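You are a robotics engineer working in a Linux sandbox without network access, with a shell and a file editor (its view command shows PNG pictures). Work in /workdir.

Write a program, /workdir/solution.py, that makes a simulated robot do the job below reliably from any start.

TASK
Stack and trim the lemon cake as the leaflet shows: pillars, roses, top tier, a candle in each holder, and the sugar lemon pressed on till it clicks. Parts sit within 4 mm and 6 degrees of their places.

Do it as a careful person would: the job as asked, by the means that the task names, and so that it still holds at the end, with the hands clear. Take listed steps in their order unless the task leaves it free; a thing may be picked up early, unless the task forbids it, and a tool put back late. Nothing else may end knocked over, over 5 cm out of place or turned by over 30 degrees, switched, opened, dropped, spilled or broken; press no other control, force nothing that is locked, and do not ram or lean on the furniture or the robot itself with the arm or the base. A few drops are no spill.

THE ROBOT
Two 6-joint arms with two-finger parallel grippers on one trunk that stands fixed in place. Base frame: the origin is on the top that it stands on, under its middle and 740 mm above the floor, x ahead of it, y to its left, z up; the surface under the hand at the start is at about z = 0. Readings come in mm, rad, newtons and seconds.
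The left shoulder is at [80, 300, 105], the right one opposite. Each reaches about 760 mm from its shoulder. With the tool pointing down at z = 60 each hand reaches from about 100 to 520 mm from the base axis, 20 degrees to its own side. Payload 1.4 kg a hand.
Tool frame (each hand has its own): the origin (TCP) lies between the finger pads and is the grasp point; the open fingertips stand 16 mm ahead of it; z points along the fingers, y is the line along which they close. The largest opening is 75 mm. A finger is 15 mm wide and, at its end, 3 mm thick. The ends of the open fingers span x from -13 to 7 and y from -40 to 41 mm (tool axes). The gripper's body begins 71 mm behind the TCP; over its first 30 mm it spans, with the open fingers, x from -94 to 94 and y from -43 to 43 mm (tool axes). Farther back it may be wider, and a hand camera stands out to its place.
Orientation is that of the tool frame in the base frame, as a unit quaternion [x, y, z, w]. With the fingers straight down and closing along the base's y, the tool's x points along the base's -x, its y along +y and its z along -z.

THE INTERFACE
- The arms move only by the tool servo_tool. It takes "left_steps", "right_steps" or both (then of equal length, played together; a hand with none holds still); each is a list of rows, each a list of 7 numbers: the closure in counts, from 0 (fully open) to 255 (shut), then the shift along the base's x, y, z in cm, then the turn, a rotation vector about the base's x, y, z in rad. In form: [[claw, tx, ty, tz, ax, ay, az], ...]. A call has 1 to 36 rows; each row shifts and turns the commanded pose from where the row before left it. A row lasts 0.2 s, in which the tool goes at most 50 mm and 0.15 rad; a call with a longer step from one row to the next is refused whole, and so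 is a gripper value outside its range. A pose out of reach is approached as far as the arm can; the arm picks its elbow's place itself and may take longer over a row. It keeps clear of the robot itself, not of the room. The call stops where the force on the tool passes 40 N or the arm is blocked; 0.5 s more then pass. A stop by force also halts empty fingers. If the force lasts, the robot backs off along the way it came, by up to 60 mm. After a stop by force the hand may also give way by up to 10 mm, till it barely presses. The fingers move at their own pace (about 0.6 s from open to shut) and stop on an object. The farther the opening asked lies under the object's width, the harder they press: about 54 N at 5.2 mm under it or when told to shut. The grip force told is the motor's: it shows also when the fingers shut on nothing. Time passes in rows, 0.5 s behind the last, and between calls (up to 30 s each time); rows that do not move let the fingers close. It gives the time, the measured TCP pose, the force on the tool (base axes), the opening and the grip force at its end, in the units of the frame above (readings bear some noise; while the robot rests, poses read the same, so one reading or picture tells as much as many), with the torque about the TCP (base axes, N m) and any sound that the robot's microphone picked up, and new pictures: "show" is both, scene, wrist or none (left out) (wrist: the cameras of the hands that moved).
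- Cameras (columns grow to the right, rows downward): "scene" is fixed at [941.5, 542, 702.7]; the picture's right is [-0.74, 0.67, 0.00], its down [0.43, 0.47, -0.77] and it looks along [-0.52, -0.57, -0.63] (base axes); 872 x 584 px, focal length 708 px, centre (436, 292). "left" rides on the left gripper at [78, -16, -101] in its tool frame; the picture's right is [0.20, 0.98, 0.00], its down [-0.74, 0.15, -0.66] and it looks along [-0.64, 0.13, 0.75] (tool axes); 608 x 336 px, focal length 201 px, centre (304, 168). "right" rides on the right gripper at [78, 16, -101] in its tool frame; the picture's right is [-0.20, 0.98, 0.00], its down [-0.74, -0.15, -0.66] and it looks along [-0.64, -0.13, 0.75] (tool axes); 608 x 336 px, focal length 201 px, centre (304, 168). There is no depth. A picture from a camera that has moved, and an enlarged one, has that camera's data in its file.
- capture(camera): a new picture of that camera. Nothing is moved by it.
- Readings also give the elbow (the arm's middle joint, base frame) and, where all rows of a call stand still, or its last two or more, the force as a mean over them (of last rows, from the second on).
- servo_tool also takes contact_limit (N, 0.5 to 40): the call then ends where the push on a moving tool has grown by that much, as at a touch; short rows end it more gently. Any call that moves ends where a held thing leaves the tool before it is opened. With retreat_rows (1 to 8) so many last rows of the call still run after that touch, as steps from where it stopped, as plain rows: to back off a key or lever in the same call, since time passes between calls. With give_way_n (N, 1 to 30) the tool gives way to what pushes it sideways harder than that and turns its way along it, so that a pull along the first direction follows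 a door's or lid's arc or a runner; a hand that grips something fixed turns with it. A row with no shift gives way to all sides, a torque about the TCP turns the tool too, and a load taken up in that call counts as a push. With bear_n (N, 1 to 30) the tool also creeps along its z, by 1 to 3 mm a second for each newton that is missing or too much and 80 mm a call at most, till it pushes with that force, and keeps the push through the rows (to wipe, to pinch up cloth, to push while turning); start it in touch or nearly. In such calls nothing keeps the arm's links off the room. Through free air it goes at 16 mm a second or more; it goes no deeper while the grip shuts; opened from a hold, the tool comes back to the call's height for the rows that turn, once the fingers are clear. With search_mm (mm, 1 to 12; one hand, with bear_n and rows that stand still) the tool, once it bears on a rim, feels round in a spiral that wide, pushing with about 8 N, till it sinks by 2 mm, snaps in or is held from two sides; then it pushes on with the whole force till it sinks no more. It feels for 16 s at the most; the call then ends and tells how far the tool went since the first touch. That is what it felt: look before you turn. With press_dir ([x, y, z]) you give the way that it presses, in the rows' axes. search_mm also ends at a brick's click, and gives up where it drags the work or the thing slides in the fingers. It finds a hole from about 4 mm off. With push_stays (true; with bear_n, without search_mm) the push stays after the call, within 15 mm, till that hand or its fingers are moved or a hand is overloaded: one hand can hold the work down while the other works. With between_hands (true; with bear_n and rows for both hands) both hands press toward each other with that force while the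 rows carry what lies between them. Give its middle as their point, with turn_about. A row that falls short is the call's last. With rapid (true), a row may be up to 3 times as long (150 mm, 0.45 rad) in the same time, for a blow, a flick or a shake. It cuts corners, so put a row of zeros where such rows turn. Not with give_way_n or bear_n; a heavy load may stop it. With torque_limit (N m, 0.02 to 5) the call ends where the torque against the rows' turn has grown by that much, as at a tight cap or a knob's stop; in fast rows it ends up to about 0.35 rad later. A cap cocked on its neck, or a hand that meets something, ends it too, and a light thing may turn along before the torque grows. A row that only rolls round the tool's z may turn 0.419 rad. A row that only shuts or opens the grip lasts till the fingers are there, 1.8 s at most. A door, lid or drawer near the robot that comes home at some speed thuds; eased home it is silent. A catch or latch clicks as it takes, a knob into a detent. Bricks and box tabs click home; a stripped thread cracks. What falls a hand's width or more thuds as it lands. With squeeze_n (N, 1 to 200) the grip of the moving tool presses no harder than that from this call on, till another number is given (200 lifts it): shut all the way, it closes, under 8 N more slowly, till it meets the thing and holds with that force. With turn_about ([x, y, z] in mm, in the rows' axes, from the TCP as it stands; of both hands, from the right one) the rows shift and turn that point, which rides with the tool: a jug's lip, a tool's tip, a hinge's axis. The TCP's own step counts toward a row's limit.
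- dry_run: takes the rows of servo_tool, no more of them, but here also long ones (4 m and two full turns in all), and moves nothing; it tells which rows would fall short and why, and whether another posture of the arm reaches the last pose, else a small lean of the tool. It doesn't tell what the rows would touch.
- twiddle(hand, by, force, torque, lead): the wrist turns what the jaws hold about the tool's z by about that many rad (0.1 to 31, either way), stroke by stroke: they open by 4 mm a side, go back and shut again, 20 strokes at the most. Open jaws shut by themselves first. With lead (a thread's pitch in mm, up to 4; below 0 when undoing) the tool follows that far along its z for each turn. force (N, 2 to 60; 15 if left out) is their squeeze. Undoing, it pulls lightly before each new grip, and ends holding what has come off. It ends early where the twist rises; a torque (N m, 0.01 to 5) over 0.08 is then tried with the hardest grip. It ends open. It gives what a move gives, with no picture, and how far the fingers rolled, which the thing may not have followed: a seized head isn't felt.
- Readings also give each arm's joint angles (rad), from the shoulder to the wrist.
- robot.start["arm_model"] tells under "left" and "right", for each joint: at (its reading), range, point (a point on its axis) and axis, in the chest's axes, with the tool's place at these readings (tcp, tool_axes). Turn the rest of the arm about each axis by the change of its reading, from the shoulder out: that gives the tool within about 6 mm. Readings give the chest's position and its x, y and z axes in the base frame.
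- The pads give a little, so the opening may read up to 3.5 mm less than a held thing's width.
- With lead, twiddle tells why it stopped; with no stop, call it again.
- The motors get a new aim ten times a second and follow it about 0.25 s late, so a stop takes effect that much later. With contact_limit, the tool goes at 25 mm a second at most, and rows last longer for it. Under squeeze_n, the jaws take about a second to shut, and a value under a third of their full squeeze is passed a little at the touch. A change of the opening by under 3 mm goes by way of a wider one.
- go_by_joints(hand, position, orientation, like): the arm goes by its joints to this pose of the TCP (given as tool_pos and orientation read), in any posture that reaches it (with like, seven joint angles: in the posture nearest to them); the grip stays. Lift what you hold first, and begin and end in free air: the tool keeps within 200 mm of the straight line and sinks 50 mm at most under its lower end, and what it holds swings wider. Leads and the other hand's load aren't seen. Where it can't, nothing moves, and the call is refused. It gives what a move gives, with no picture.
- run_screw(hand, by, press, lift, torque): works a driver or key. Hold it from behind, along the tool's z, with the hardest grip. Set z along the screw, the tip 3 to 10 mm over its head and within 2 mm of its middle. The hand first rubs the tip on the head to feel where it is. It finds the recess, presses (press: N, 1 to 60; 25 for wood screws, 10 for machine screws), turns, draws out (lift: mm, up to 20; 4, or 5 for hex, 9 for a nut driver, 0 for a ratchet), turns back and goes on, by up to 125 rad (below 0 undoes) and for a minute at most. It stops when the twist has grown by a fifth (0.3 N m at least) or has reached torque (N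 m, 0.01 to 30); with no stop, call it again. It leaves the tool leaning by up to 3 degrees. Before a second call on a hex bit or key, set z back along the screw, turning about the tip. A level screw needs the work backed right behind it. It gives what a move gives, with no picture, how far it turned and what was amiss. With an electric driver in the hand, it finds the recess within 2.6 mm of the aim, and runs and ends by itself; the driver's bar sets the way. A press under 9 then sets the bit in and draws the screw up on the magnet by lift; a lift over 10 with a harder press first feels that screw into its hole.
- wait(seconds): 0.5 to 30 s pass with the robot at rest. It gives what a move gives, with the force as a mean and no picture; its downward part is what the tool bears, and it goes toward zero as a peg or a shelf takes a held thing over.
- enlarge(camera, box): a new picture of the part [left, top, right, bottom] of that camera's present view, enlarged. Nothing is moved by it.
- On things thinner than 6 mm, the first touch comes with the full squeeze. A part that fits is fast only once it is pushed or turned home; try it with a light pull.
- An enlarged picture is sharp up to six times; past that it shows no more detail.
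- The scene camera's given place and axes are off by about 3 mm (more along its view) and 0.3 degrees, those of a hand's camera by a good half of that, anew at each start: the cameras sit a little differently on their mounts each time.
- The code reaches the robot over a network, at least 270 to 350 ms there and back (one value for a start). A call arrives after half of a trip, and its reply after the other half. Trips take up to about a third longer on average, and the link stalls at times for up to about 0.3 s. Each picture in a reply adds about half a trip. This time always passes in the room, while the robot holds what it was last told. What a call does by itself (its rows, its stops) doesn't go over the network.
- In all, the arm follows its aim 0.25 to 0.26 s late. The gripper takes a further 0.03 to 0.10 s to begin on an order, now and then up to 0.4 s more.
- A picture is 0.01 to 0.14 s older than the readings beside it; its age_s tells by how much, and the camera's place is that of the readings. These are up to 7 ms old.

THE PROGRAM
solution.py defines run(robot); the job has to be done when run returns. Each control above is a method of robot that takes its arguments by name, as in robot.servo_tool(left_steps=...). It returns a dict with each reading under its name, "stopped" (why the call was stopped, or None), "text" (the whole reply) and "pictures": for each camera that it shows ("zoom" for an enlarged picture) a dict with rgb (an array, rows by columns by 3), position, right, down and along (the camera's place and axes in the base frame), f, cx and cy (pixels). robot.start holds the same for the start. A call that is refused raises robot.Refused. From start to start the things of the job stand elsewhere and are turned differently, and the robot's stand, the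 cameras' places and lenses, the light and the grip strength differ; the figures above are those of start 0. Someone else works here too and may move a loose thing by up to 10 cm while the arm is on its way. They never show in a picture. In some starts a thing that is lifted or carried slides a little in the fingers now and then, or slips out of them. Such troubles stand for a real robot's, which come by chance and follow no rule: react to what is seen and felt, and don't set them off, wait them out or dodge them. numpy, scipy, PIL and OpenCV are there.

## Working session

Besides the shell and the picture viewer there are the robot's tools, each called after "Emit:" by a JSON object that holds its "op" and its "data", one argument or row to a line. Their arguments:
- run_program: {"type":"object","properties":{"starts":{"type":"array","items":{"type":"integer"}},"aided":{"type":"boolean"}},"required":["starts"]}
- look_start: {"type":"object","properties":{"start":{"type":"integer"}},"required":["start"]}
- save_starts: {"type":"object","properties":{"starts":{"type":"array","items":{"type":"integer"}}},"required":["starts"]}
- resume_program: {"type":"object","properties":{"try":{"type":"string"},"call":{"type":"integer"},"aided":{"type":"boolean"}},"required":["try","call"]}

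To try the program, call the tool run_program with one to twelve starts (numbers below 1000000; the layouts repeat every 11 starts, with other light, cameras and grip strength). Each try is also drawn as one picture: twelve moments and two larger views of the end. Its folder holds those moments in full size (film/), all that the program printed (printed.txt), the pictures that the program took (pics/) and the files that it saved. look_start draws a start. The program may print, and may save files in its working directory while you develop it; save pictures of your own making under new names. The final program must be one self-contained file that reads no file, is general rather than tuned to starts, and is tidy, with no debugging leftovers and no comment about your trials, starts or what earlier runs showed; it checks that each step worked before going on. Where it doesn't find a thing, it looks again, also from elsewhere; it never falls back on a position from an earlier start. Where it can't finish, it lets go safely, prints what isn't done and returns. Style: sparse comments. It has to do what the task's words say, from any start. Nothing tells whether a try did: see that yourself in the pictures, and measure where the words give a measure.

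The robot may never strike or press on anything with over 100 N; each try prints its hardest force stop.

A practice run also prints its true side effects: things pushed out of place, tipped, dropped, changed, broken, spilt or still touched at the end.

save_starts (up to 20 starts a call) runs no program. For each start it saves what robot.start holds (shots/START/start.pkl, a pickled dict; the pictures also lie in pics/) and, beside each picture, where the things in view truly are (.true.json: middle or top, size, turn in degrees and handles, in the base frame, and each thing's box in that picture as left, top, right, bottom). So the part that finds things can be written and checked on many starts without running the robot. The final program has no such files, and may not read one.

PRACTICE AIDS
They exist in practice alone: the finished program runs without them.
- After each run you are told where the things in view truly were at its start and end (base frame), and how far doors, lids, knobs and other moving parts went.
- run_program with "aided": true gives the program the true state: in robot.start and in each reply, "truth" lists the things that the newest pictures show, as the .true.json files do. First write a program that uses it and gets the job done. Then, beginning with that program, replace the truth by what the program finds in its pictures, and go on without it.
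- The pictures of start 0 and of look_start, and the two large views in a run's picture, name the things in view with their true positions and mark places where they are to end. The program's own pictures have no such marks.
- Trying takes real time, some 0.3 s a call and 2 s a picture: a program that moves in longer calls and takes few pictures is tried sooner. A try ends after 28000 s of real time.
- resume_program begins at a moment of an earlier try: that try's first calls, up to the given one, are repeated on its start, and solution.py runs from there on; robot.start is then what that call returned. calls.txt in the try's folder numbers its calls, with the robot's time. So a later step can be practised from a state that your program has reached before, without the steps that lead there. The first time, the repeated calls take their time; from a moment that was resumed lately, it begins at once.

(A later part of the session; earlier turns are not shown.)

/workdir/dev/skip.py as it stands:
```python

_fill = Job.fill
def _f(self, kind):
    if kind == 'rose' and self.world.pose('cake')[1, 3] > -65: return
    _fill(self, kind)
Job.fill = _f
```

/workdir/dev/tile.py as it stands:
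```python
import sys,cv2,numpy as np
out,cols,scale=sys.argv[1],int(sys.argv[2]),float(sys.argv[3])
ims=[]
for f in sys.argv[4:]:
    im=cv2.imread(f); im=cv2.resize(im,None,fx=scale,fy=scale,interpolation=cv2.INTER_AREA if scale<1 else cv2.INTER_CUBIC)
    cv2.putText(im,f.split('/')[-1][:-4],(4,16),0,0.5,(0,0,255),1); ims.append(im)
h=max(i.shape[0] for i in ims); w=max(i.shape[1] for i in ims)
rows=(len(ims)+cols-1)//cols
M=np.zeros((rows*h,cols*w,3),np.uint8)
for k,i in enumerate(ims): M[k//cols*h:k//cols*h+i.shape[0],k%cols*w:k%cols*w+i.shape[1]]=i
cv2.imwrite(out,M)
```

```bash
cd /workdir
tail -12 runs/015_start2/log.txt | grep -v obs; for s in 4 12 5; do echo; awk '/ROUTE lemon/{f=1} f' runs/015_start$s/log.txt | grep -v -E "obs|travel" | cut -c1-230 | head -32; done
```

```text
  69   141 look right 0.96 197.00 0.76 71.00
  73   147 look right 0.94 271.00 1 0
  73   147 placed [ 0.92 84.  ]
  73   147 ROUTE pillar right 3.92 60.00 pil@bl-27,-30 pil@ca28,28
  73   147 travel right 0.06
  75   155 look right 0.53 278.00 1 0
  75   155 look right 0.52 277.00 1 0
  75   155 look right 0.52 277.00 1 0

 445   744 ROUTE lemon right 5.86 55.00 lem@bl3,-100 lem@ti0,0
 448   755 look right 0.98 108.00 1 0
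 450   758 look right 0.89 88.00 1 0
 452   760 at grasp [-0.15  0.07  0.61]
 454   762 look right 0.94 119.00 1 0
 454   762 grasped 26.70 [ 0.38 -0.14  4.58] 0.00
 455   765 lifted [-0.87 -0.72 -2.06] 26.70 [ 0.1 -0.5 -0.8]
 456   767 place 4.39
 458   774 look right 0.89 138.00 1 20.00
 460   776 look right 0.67 249.00 1 21.00
 460   776 hover [ 0.35 -0.53  2.65]
 464   780 look right 0.68 249.00 1 22.00
 464   780 hover [-0.76  1.22 -2.82]
 468   784 look right 0.65 236.00 1 24.00
 468   784 hover [0.29 0.18 1.45]
 469   787 entered [ 0.28  0.5  -0.8 ] [1.7 1.2 0.7]
 470   788   REPLY None heard: snap
 470   788 seated [-0.24  0.74  0.36] [4.8 1.4 2.7]
 471   789 press 4 [-0.35  0.43 -0.01] [0.8 1.  1.8] 
right_elbow: [165.4, -260.5, 351.5]
right joints allow a turn about the tool's z of: [2.793, -1.396]
chest position: [-0.2, 0.0, 105.1]
chest axes: [[1.0, 0.0, 0.0], [0.0, 1.0, 0.0], [0.0, 0.0, 1.0]]
 472   790 press 8 [-0.58  1.44 -0.5 ] [0.3 0.2 2. ] 
right_elbow: [161.4, -258.2, 354.9]
right joints allow a turn about the tool's z of: [2.793, -1.396]
chest position: [-0.2, 0.0, 105.1]
chest axes: [[1.0, 0.0, 0.0], [0.0, 1.0, 0.0], [0.0, 0.0, 1.0]]
 473   792 press 12 [-0.36  2.16 -0.77] [ 1.2 -0.9  3. ] 
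right_elbow: [161.9, -262.7, 356.1]
right joints allow a turn about the tool's z of: [2.793, -1.396]
chest position: [-0.2, 0.0, 105.1]

 440   716 ROUTE lemon right 9.80 65.00 lem@bl3,-100 lem@ti0,0
 443   726 look right 0.92 84.00 1 0
 445   728 look right 0.94 120.00 1 0
 448   732 at grasp [-0.33 -0.53 -0.23]
 450   733 look right 0.96 56.00 1 0
 450   733 grasped 26.50 [-0.33  0.41  4.  ] -0.00
 451   736 lifted [ 0.09  0.09 -1.71] 26.50 [-0.7  0.3 -1.3]
 452   738 place 4.42
 454   745 look right 0.95 97.00 1 21.00
 456   748 look right 0.91 202.00 1 19.00
 456   748 hover [-0.42  0.36  7.48]
 460   752 look right 0.91 214.00 1 22.00
 460   752 hover [ 0.15  0.79 -1.45]
 464   756 look right 0.86 203.00 1 21.00
 464   756 hover [-0.39  0.65  1.15]
 466   760 entered [0.55 0.89 1.04] [-3.4 -1.2 -1.4]
 467   761 seated [0.96 0.92 4.43] [3.3 2.1 2.2]
 468   762   REPLY None heard: snap
 468   762 seated [0.78 1.21 1.11] [0.4 0.9 0. ]
 469   763 press 4 [0.44 1.27 0.75] [2.3 1.1 2. ] right_elbow: [204.9, -218.4, 327.3]
right joints allow a turn about the tool's z of: [2.618, -1.571]
chest position: [-0.1, -0.1, 104.8]
chest axes: [[1.0, 0.0, 0.0], [0.0, 1.0, 0.0], [0.0, 0.0, 1.0]]
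 470   765 press 8 [0.38 1.65 0.54] [-1.  -0.3  2.4] right_elbow: [202.7, -219.6, 328.1]
right joints allow a turn about the tool's z of: [2.618, -1.571]
chest position: [-0.1, -0.1, 104.8]
chest axes: [[1.0, 0.0, 0.0], [0.0, 1.0, 0.0], [0.0, 0.0, 1.0]]
 471   766 press 12 [-0.12  1.8   0.69] [2.5 0.3 4.4] right_elbow: [202.7, -219.8, 329.6]
right joints allow a turn about the tool's z of: [2.618, -1.571]
chest position: [-0.1, -0.1, 104.8]
chest axes: [[1.0, 0.0, 0.0], [0.0, 1.0, 0.0], [0.0, 0.0, 1.0]]
 472   768 press 16 [-0.26  2.57 -0.01] [-0.1 -0.9  3.9] lbow: [202.7, -219.8, 329.6]

 692  1181 ROUTE lemon right 5.91 55.00 lem@bl3,-100 lem@ti0,0
 695  1192 look right 0.96 113.00 1 0
 697  1194 look right 0.91 86.00 1 0
 701  1199 at grasp [0.76 0.32 1.05]
 703  1200 look right 0.93 119.00 1 0
 703  1200 grasped 26.50 [ 0.66 -0.36  4.29] 0.00
 704  1203 lifted [-0.08  0.   -1.97] 26.50 [-0.5  0.2 -1.1]
 705  1205 place 4.43
 707  1211 look right 0.95 100.00 1 21.00
 709  1214 look right 0.81 244.00 1 17.00
 709  1214 hover [1.33 0.61 7.36]
 713  1218 look right 0.83 252.00 1 24.00
 713  1218 hover [ 0.73 -0.29 -1.6 ]
 715  1221 entered [2.24 0.92 4.28] [ 0.7 -1.   0.7]
 716  1221 look right 0.86 248.00 1 22.00
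 718  1223 look right 0.83 245.00 1 22.00
 718  1223 hover [ 1.56 -0.78  1.05]
 722  1227 look right 0.84 245.00 1 21.00
 722  1227 hover [ 0.84  0.21 -1.89]
 726  1231 look right 0.85 254.00 1 22.00
 726  1231 hover [ 0.74  0.2  -1.19]
 728  1234 entered [1.43 0.32 4.3 ] [-2.3 -3.5 -0.2]
 729  1234 look right 0.84 243.00 1 22.00
 731  1236 look right 0.83 240.00 1 22.00
 731  1236 hover [ 0.34 -0.55  0.54]
 733  1239 entered [1.87 0.35 5.69] [0.  0.1 2.7]
 734  1239 look right 0.84 253.00 1 21.00
 736  1241 look right 0.83 242.00 1 21.00
 736  1241 hover [ 0.76 -0.92  2.31]
 740  1245 look right 0.84 249.00 1 22.00
 740  1245 hover [ 0.12 -0.6   1.3 ]
 742  1249 entered [-0.55  0.55  3.74] [-2.1 -1.1  0.3]
```

View /workdir/runs/015_start2/film.png

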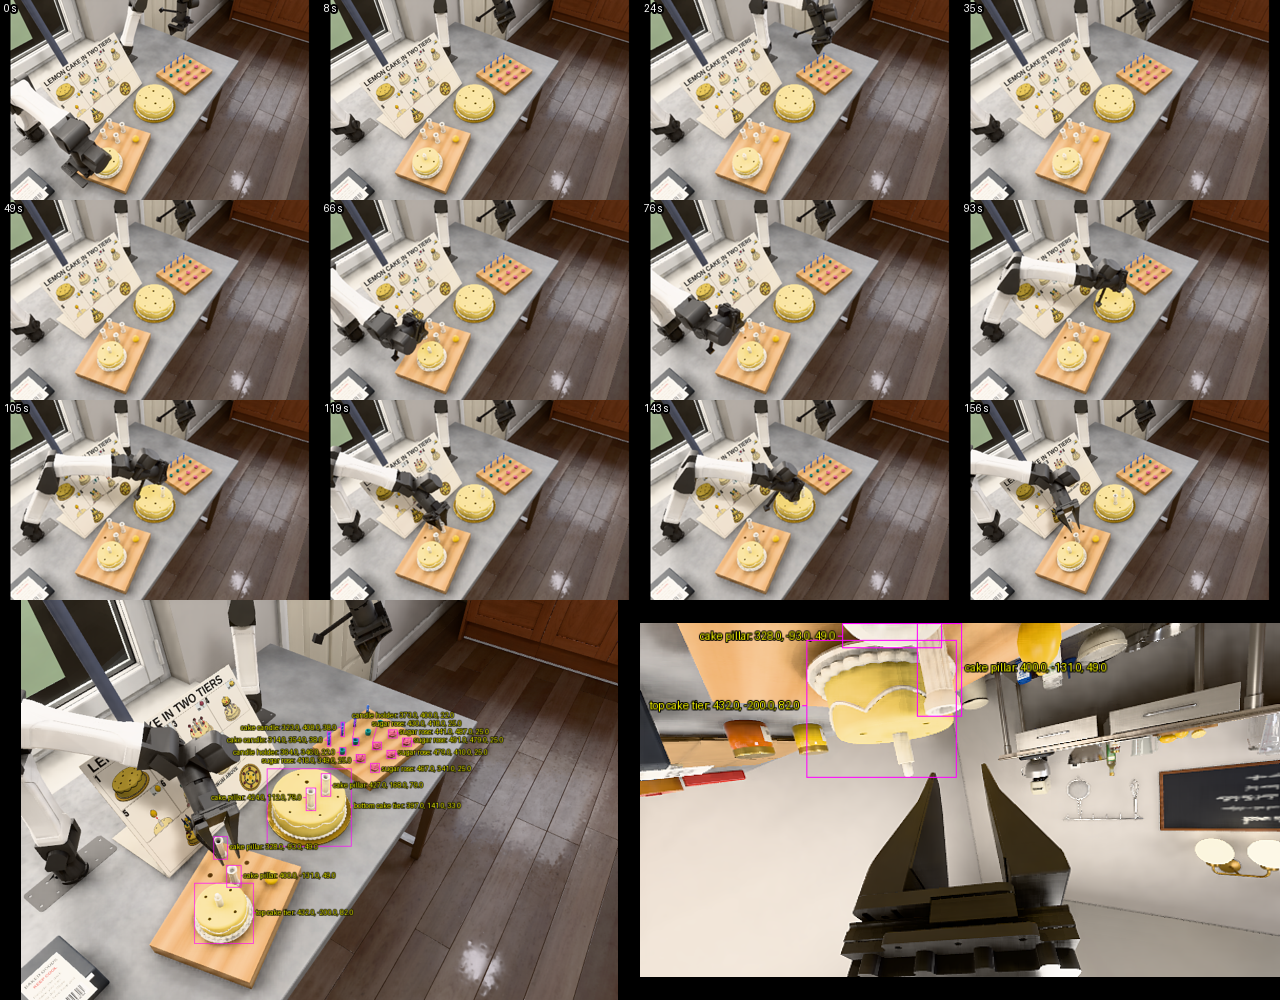

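```bash
cd /workdir && for s in 5 4; do awk '/ROUTE lemon/{f=1} f' runs/015_start$s/log.txt | grep obs | awk '{printf "%s(%s) ", $4,$6}'; echo; done; f() { awk '/ROUTE lemon/{f=1} f' runs/015_start$1/log.txt | grep obs | awk -v s=$1 -v l="$2" 'index(l, " " NR " "){printf "runs/015_start%s/o%03d.jpg ", s, $4}'; }; python dev/tile.py v/a.png 2 1 $(f 5 " 2 3 6 7 ") $(f 4 " 7 8 ")
```

```text
219(2.5) 220(1.3) 221(0.9) 222(3.3) 223(2.6) 224(2.2) 225(3.9) 226(2.6) 227(1.5) 228(4.5) 229(4.8) 230(1.6) 231(1.7) 232(2.1) 233(1.9) 234(2.1) 
141(2.4) 142(1.4) 143(1.5) 144(3.9) 145(3.3) 146(5.5) 147(3.1) 148(6.4) 149(5.1) 
```

View /workdir/v/a.png

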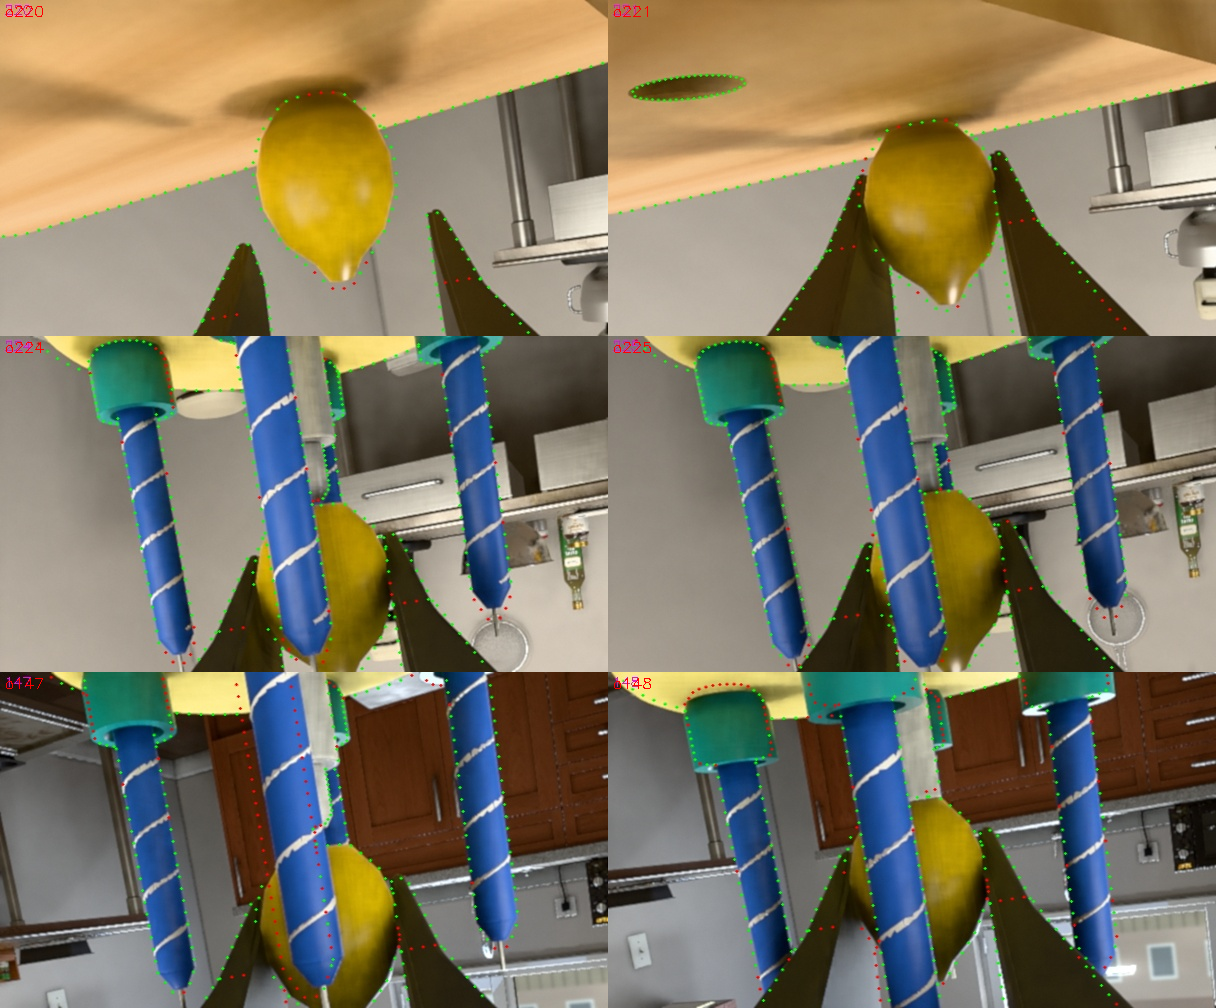

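```bash
cd /workdir && cat > dev/stats.py <<'EOF'
import sys,glob,re,numpy as np
nums=lambda l:[float(x) for x in re.findall(r'-?\d+\.?\d*',l)]
for d in sorted(sum([glob.glob(f'/workdir/runs/{a}*') for a in sys.argv[1:]],[])):
    o=d.split('/')[-1]+':'; last=None
    for l in open(d+'/log.txt'):
        w=l.split()
        if len(w)<3: continue
        if w[2]=='ROUTE':
            o+=(' | '+w[3] if w[3]!=last else '')+' %s%d'%(w[4][0],float(w[6]))+('(%d)'%float(w[5]) if float(w[5])>8 else ''); last=w[3]
        elif w[2]=='entered':
            m=nums(l.split('entered')[1]); o+='!' if m[2]>3 else '~' if np.hypot(*m[:2])>1.6 else ''
        elif w[2]=='placed' and ('None' in l or nums(l.split('placed')[1])[0]<.6): o+='[p%s]'%('-' if 'None' in l else '%.1f/%d'%tuple(nums(l.split('placed')[1])[:2]))
        elif w[2]=='REPLY': o+='{%s}'%' '.join(w[3:]).replace('None ','')[:70]
        elif w[2]=='TROUBLE': o+='<%s %s>'%(w[0],' '.join(w[3:]))
        elif w[2]=='travel' and float(w[4])>8: o+='[lack %d]'%float(w[4])
    print(o)
EOF
python dev/stats.py 015; grep -h look runs/015_start{4,5,12}/log.txt | awk '$5<0.72 || $7<0.6' | wc -l;  grep -h look runs/015_start{4,5,12}/log.txt | wc -l; grep -h obs runs/015_start{4,5,12}/log.txt | awk '{h[int($6)]++} END{for(k=0;k<14;k++) printf "%d:%d ",k,h[k]}'; awk '/ROUTE tier/{f=1} /ROUTE holder/{f=0} f' runs/015_start12/log.txt | grep -v -E "obs|travel"
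```

```text
015_start12: | pillar l55 r55 r55 l35 r55 | tier r65~ | holder l55 l35 l45 l35 | candle l50[p-] l40[p-] l45 l35 | lemon r65(9){heard: snap}
015_start2: | pillar r60 r45 r60
015_start4: | pillar r45 r30 r50 r35 | tier r40 | holder l45 r45 l45 r45 l45 l45 | candle l55 l55 l45[p-] l45 | lemon r55{heard: snap}
015_start5: | pillar r50 r40 r40 r30 | rose l40(19) r60(14) l40(20) r70(15)[p-] l40 r45 l35 l40 r45 l40 | tier r40 | holder l50 r40 l50 r35 l50 l50 | candle l60[p-] l60 l55[p-] l55[p-] | lemon r55!!!!
17
499
0:24 1:184 2:203 3:76 4:18 5:13 6:4 7:3 8:1 9:0 10:0 11:0 12:0 13:0  166   283 ROUTE tier right 6.62 65.00 tie@bl-132,-40 tie@ca0,0
 168   292 look right 0.98 100.00 1 0
 170   294 look right 0.77 134.00 1 0
 172   297 at grasp [ 0.31 -0.08  1.17]
 174   298 look right 0.67 126.00 1 0
 174   298 grasped 13.10 [ 0.49 -0.39  6.75] 0.00
 178   304 lifted [-0.53  0.86 -2.57] 13.60 [-0.3 -0.6 -3.4]
 179   306 place 2.12
 181   314 look right 0.86 7.00 0.55 87.00
 183   317 look right 0.64 11.00 0.61 98.00
 183   317 hover [ 0.36 -1.24  4.38]
 187   320 look right 0.33 9.00 0.59 95.00
 187   320 hover [-0.75 -1.37 -1.86]
 191   324 look right 0.45 11.00 0.60 97.00
 191   324 hover [-1.19  0.63 -4.7 ]
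 195   328 look right 0.36 11.00 0.55 97.00
 195   328 hover [-0.57  0.31 -2.83]
 199   332 look right 0.50 10.00 0.61 97.00
 199   332 hover [-0.04  0.35 -1.74]
 201   334 entered [0.08 1.73 1.4 ] [-0.7  0.3 -2. ]
 202   335 seated [-0.75  1.28  2.52] [-1.9 -0.2  0.4]
 203   337 seated [-1.3   1.77  2.67] [4.2 2.6 4.5]
 204   338 seated [-1.54  2.12  1.81] [ 1.  -0.9  3.8]
 205   338 look right 0.58 19.00 0.56 98.00
 209   344 look right 0.94 95.00 1 0
 209   344 placed [ 0.94 95.  ]
```

```bash
cd /workdir && wc -l src/*.py dev/*.py && cat src/a_geom.py
```

```text
   214 src/a_geom.py
   367 src/b_world.py
    83 src/c_survey.py
   219 src/d_plan.py
   347 src/e_job.py
    21 dev/camerr.py
    47 dev/camfit.py
  1230 dev/core.py
    21 dev/dbg.py
    19 dev/e2.py
    30 dev/e3.py
    43 dev/e4.py
    23 dev/e5.py
    25 dev/e6.py
    27 dev/e7.py
    21 dev/e8.py
    50 dev/geo1.py
    22 dev/kin0.py
    27 dev/leaf.py
   112 dev/lib.py
    51 dev/log.py
    14 dev/montage.py
    28 dev/off.py
   100 dev/plan0.py
    30 dev/plan1.py
    22 dev/plan2.py
    45 dev/simarm.py
     6 dev/skip.py
    16 dev/stats.py
    10 dev/t.py
    11 dev/tile.py
    14 dev/tplan.py
  3295 total
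"""Stacks and trims the lemon cake: pillars, roses, top tier, holders with candles, sugar lemon.

Outlines in the pictures keep one estimate of where the things and the hands truly are. Every part is
carried along a planned, collision-free way, lined up over its place by sight and checked afterwards.
Lengths are in mm, angles in rad.
"""
import itertools

import cv2
import numpy as np
from scipy.spatial import ConvexHull
from scipy.spatial.transform import Rotation

HANDS = ('left', 'right')
UP = np.array([0., 0., 1.])


class Trouble(Exception):
    """A step that did not work."""


# ---------------------------------------------------------------- geometry

def norm(v):
    return np.linalg.norm(v, axis=-1)


def turn(axis, angle):
    c, s = np.cos(angle), np.sin(angle)
    i, j = (axis + 1) % 3, (axis + 2) % 3
    R = np.zeros(np.shape(angle) + (3, 3))
    R[..., axis, axis], R[..., i, i], R[..., j, j], R[..., j, i], R[..., i, j] = 1, c, c, s, -s
    return R


def frame(p, R=np.eye(3)):
    T = np.zeros(np.broadcast_shapes(np.shape(p)[:-1], R.shape[:-2]) + (4, 4))
    T[..., :3, :3], T[..., :3, 3], T[..., 3, 3] = R, p, 1
    return T


def inverse(T):
    R = np.swapaxes(T[..., :3, :3], -1, -2)
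    return frame(-(R @ T[..., :3, 3:])[..., 0], R)


def nudge(x):
    """The frame of a shift and a rotation vector."""
    return frame(x[..., :3], Rotation.from_rotvec(x[..., 3:]).as_matrix())


def planar(x):
    """The frame of a place and a turn on the table."""
    return frame(np.asarray(x, float) * [1, 1, 0], turn(2, np.asarray(x)[..., 2]))


def apply(T, points):
    return points @ np.swapaxes(T[..., :3, :3], -1, -2) + T[..., None, :3, 3]


def rotvec(R):
    return Rotation.from_matrix(R).as_rotvec()


def raised(T, height):
    return frame(np.multiply.outer(height, UP)) @ T


def ring(radius, count, z, first=0.):
    a = first + 2 * np.pi * np.arange(count) / count
    return np.c_[radius * np.cos(a), radius * np.sin(a), np.full(count, float(z))]


def grid(xs, ys, zs):
    return np.array(list(itertools.product(xs, ys, zs)), float)


def aimed(heading, pitch):
    """Tool axes that close level, with the fingers `pitch` off straight down toward `heading`."""
    return turn(2, heading) @ turn(1, np.pi - pitch)


# ---------------------------------------------------------------- the arms

UPPER_ARM, FOREARM, ELBOW_BEND = 264., 252.24, 0.2402
SHOULDER, TCP = np.array([20., 0., 105.]), np.array([44., 0., 166.3])
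JOINT_LOW = np.array([-2.5, -0.15, 0.5, -1.536, -1.536, -2.059])
JOINT_HIGH = np.array([2.5, 2.059, 3.054, 1.536, 1.536, 2.059])


def links(q):
    """Elbow, wrist and wrist centre in the arm's own plane, and the tool's axes there."""
    def along(length, angle):
        return length * np.stack([np.sin(angle), 0 * angle, np.cos(angle)], -1)
    lean = q[..., 1] + q[..., 2] + q[..., 3]
    elbow = SHOULDER + along(UPPER_ARM, q[..., 1])
    wrist = elbow + along(FOREARM, q[..., 1] + q[..., 2] - ELBOW_BEND)
    return elbow, wrist, wrist + along(74, lean), turn(1, lean) @ turn(0, -q[..., 4]) @ turn(2, q[..., 5])


def forward(base, q):
    _, _, centre, R = links(q)
    return frame(base, turn(2, q[..., 0])) @ frame(centre + R @ TCP, R)


def backward(base, T):
    """Joint angles for a tool frame; a pose out of reach gives a straight arm."""
    centre = T[..., :3, 3] - T[..., :3, :3] @ TCP - base
    swing = np.arctan2(centre[..., 1], centre[..., 0])
    R = turn(2, -swing) @ T[..., :3, :3]
    lean = np.pi - np.arctan2(R[..., 0, 2], -R[..., 2, 2])
    side = np.arcsin(np.clip(R[..., 1, 2], -1, 1))
    out = norm(centre[..., :2]) - 74 * np.sin(lean) - SHOULDER[0]
    up = centre[..., 2] - 74 * np.cos(lean) - SHOULDER[2]
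    bend = np.arccos(np.clip((out ** 2 + up ** 2 - UPPER_ARM ** 2 - FOREARM ** 2) / (2 * UPPER_ARM * FOREARM), -1, 1))
    lift = np.arctan2(out, up) - np.arctan2(FOREARM * np.sin(bend), UPPER_ARM + FOREARM * np.cos(bend))
    rest = turn(0, side) @ turn(1, -lean) @ R
    elbow = bend + ELBOW_BEND
    return np.stack([swing, lift, elbow, lean - lift - elbow, side, np.arctan2(rest[..., 1, 0], rest[..., 0, 0])], -1)


def weight_arms(q):
    """How hard its own weight turns the shoulder, elbow and two wrist joints."""
    elbow, wrist, centre, R = links(q)
    e, w, hand = elbow[..., 0], wrist[..., 0], centre[..., 0] + 25 * R[..., 0, 2]
    side = -60 * np.sin(q[..., 4]) * np.cos(q[..., 1] + q[..., 2] + q[..., 3])
    return np.stack([1.2 * hand + 1.15 * e + w / 2 - 57, 1.2 * hand - 1.7 * e + w / 2, 1.2 * (hand - w), side], -1) / 1000


def camera_mount(hand):
    s = 1 if hand == 'left' else -1
    axes = np.array([[.203 * s, .9792, 0], [-.7387, .1528 * s, -.6565], [-.6428, .1336 * s, .7543]]).T
    return frame([77.3, -16.2 * s, -100.1], Rotation.from_matrix(axes).as_matrix())


# ---------------------------------------------------------------- the things

class Piece:
    """A convex bit of a thing. `slop` tells how far its real outline may lie off this one."""

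    def __init__(self, colour, slop, points, solid=None):
        self.colour, self.slop, self.points = colour, slop, points
        self.size = np.ptp(points[:, 0]) / 2
        self.faces = None if solid is None else np.unique(ConvexHull(solid).equations.round(5), axis=0)


def lathe(colour, slop, *profile):
    """A piece turned about z from (radius, height) pairs."""
    radii, heights = np.array(profile, float).T
    count = 96 if radii.max() > 30 else 32
    piece = Piece(colour, slop, np.vstack([ring(r, count, z) for r, z in profile]),
                  np.vstack([ring(r, count // 3, z) for r, z in profile]))
    piece.drum = (radii.max(), heights.min(), heights.max())
    return piece


def holes(radius, places):
    return [Piece('dark', .1, p + ring(radius, 24, .05)) for p in places]


def board(low, high):
    rim = grid(np.linspace(low[0], high[0], 21), np.linspace(low[1], high[1], 21), (low[2], high[2]))
    return Piece('wood', .4, rim, grid(*zip(low, high)))


PILLAR_HOLES, ROSE_HOLES = ring(40, 4, 66, np.pi / 4), ring(70, 6, 66)
PILLAR_STOCK = grid((-27.5, 27.5), (-30, 30), [37])
ROSE_STOCK = grid((-70, 0, 70), (-25, 25), [25])
HOLDER_STOCK = grid((-82.5, -27.5, 27.5, 82.5), [78], [25])
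CANDLE_STOCK = grid((-82.5, -27.5, 27.5, 82.5), [128], [6])
TIER_TOP, TIER_PEG, PILLAR_HEIGHT, CUP_FLOOR, POST_TOP = 45., 8., 55., 3., 26.
HOLDER_HOLES = ring(34, 4, TIER_TOP)
TIER_STOCK, LEMON_STOCK = np.array([-132.5, -40, 37 + TIER_PEG]), np.array([3., -100.3, 37.])
BOARDS = {'tray': np.array([[-119.5, -52, 0], [119.5, 155, 25]]), 'block': np.array([[-200., -145, 0], [58, 63, 37]])}

SHAPES = {
    'cake': [lathe('yellow', .6, (89, 5), (89, 60), (87.3, 64.2), (83, 66)), lathe(None, 1, (105, 0), (105, 3)),
             *holes(5.3, PILLAR_HOLES), *holes(2.95, ROSE_HOLES)],
    'tray': [board(*BOARDS['tray']), *holes(2.95, ROSE_STOCK), *holes(2.95, HOLDER_STOCK),
             *holes(4.5, CANDLE_STOCK + 19 * UP)],
    'block': [board(*BOARDS['block']), *holes(5.3, PILLAR_STOCK)],
    'pillar': [lathe('white', .15, (1.2, -30), (4.9, -21), (4.9, 2)),
               lathe('white', .15, (10.5, 0), (10.5, 4), (8.5, 7)),
               lathe('white', .3, (8.4, 5), (7.6, 47)),
               lathe('white', .15, (7.6, 45), (10.5, 50), (10.5, PILLAR_HEIGHT))],
    'rose': [lathe('white', .15, (.8, -18), (2.5, -13.5), (2.5, 1)),
             lathe('green', 1.2, (5, 0), (9.5, 2), (9.5, 3)),
             lathe('pink', .6, (8, 3), (11, 7), (11.8, 11)),
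             lathe('pink', .6, (8.3, 9), (8.3, 14.5)),
             lathe('pink', .5, (4.2, 13), (4.2, 18))],
    'holder': [lathe('teal', .15, (.8, -18), (2.5, -13.5), (2.5, 1)),
               lathe('teal', .15, (6, 0), (7.8, 2), (7.8, 13))],
    'candle': [lathe('blue', .15, (2, 0), (3.4, 1.2), (4, 3), (4, 59), (1.5, 64)), lathe(None, 1, (.6, 63), (.6, 70))],
    'tier': [lathe('white', .3, (58, 0), (58, 3)),
             lathe('yellow', .6, (50, 3), (50, 41), (48.8, 43.8), (46, TIER_TOP)),
             lathe('white', .15, (7, 43), (7, TIER_TOP + POST_TOP)),
             lathe('white', .2, (4.2, 69), (4.2, 80), (2.5, 82)), *holes(2.95, HOLDER_HOLES)],
    'lemon': [lathe('yellow', .4, (7, 0), (12, 5), (14.5, 11), (15, 16), (14, 22), (11, 28), (6, 34), (2, 39))],
}


def finger_pieces(width):
    rows = [(16, -6, 7, 3), (-8, -27, 7, 7.2), (-10, -29, 7, 7.5), (-40, -56, 7, 17.5)]
    corners = [np.vstack([grid((x0, x1), (s * width / 2, s * (width / 2 + thick)), [z]) for z, x0, x1, thick in pair])
               for s in (-1, 1) for pair in (rows[::2], rows[1::2])]
    return [Piece('dark', .4, points, points) for points in corners]


class Slot:
    """A place on a carrier (cake, tier, tray or block) into which one kind of part sinks by `depth`."""

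    def __init__(self, kind, carrier, place, depth):
        self.kind, self.carrier, self.local, self.depth = kind, carrier, frame(place), depth
        self.filled = carrier in BOARDS
```

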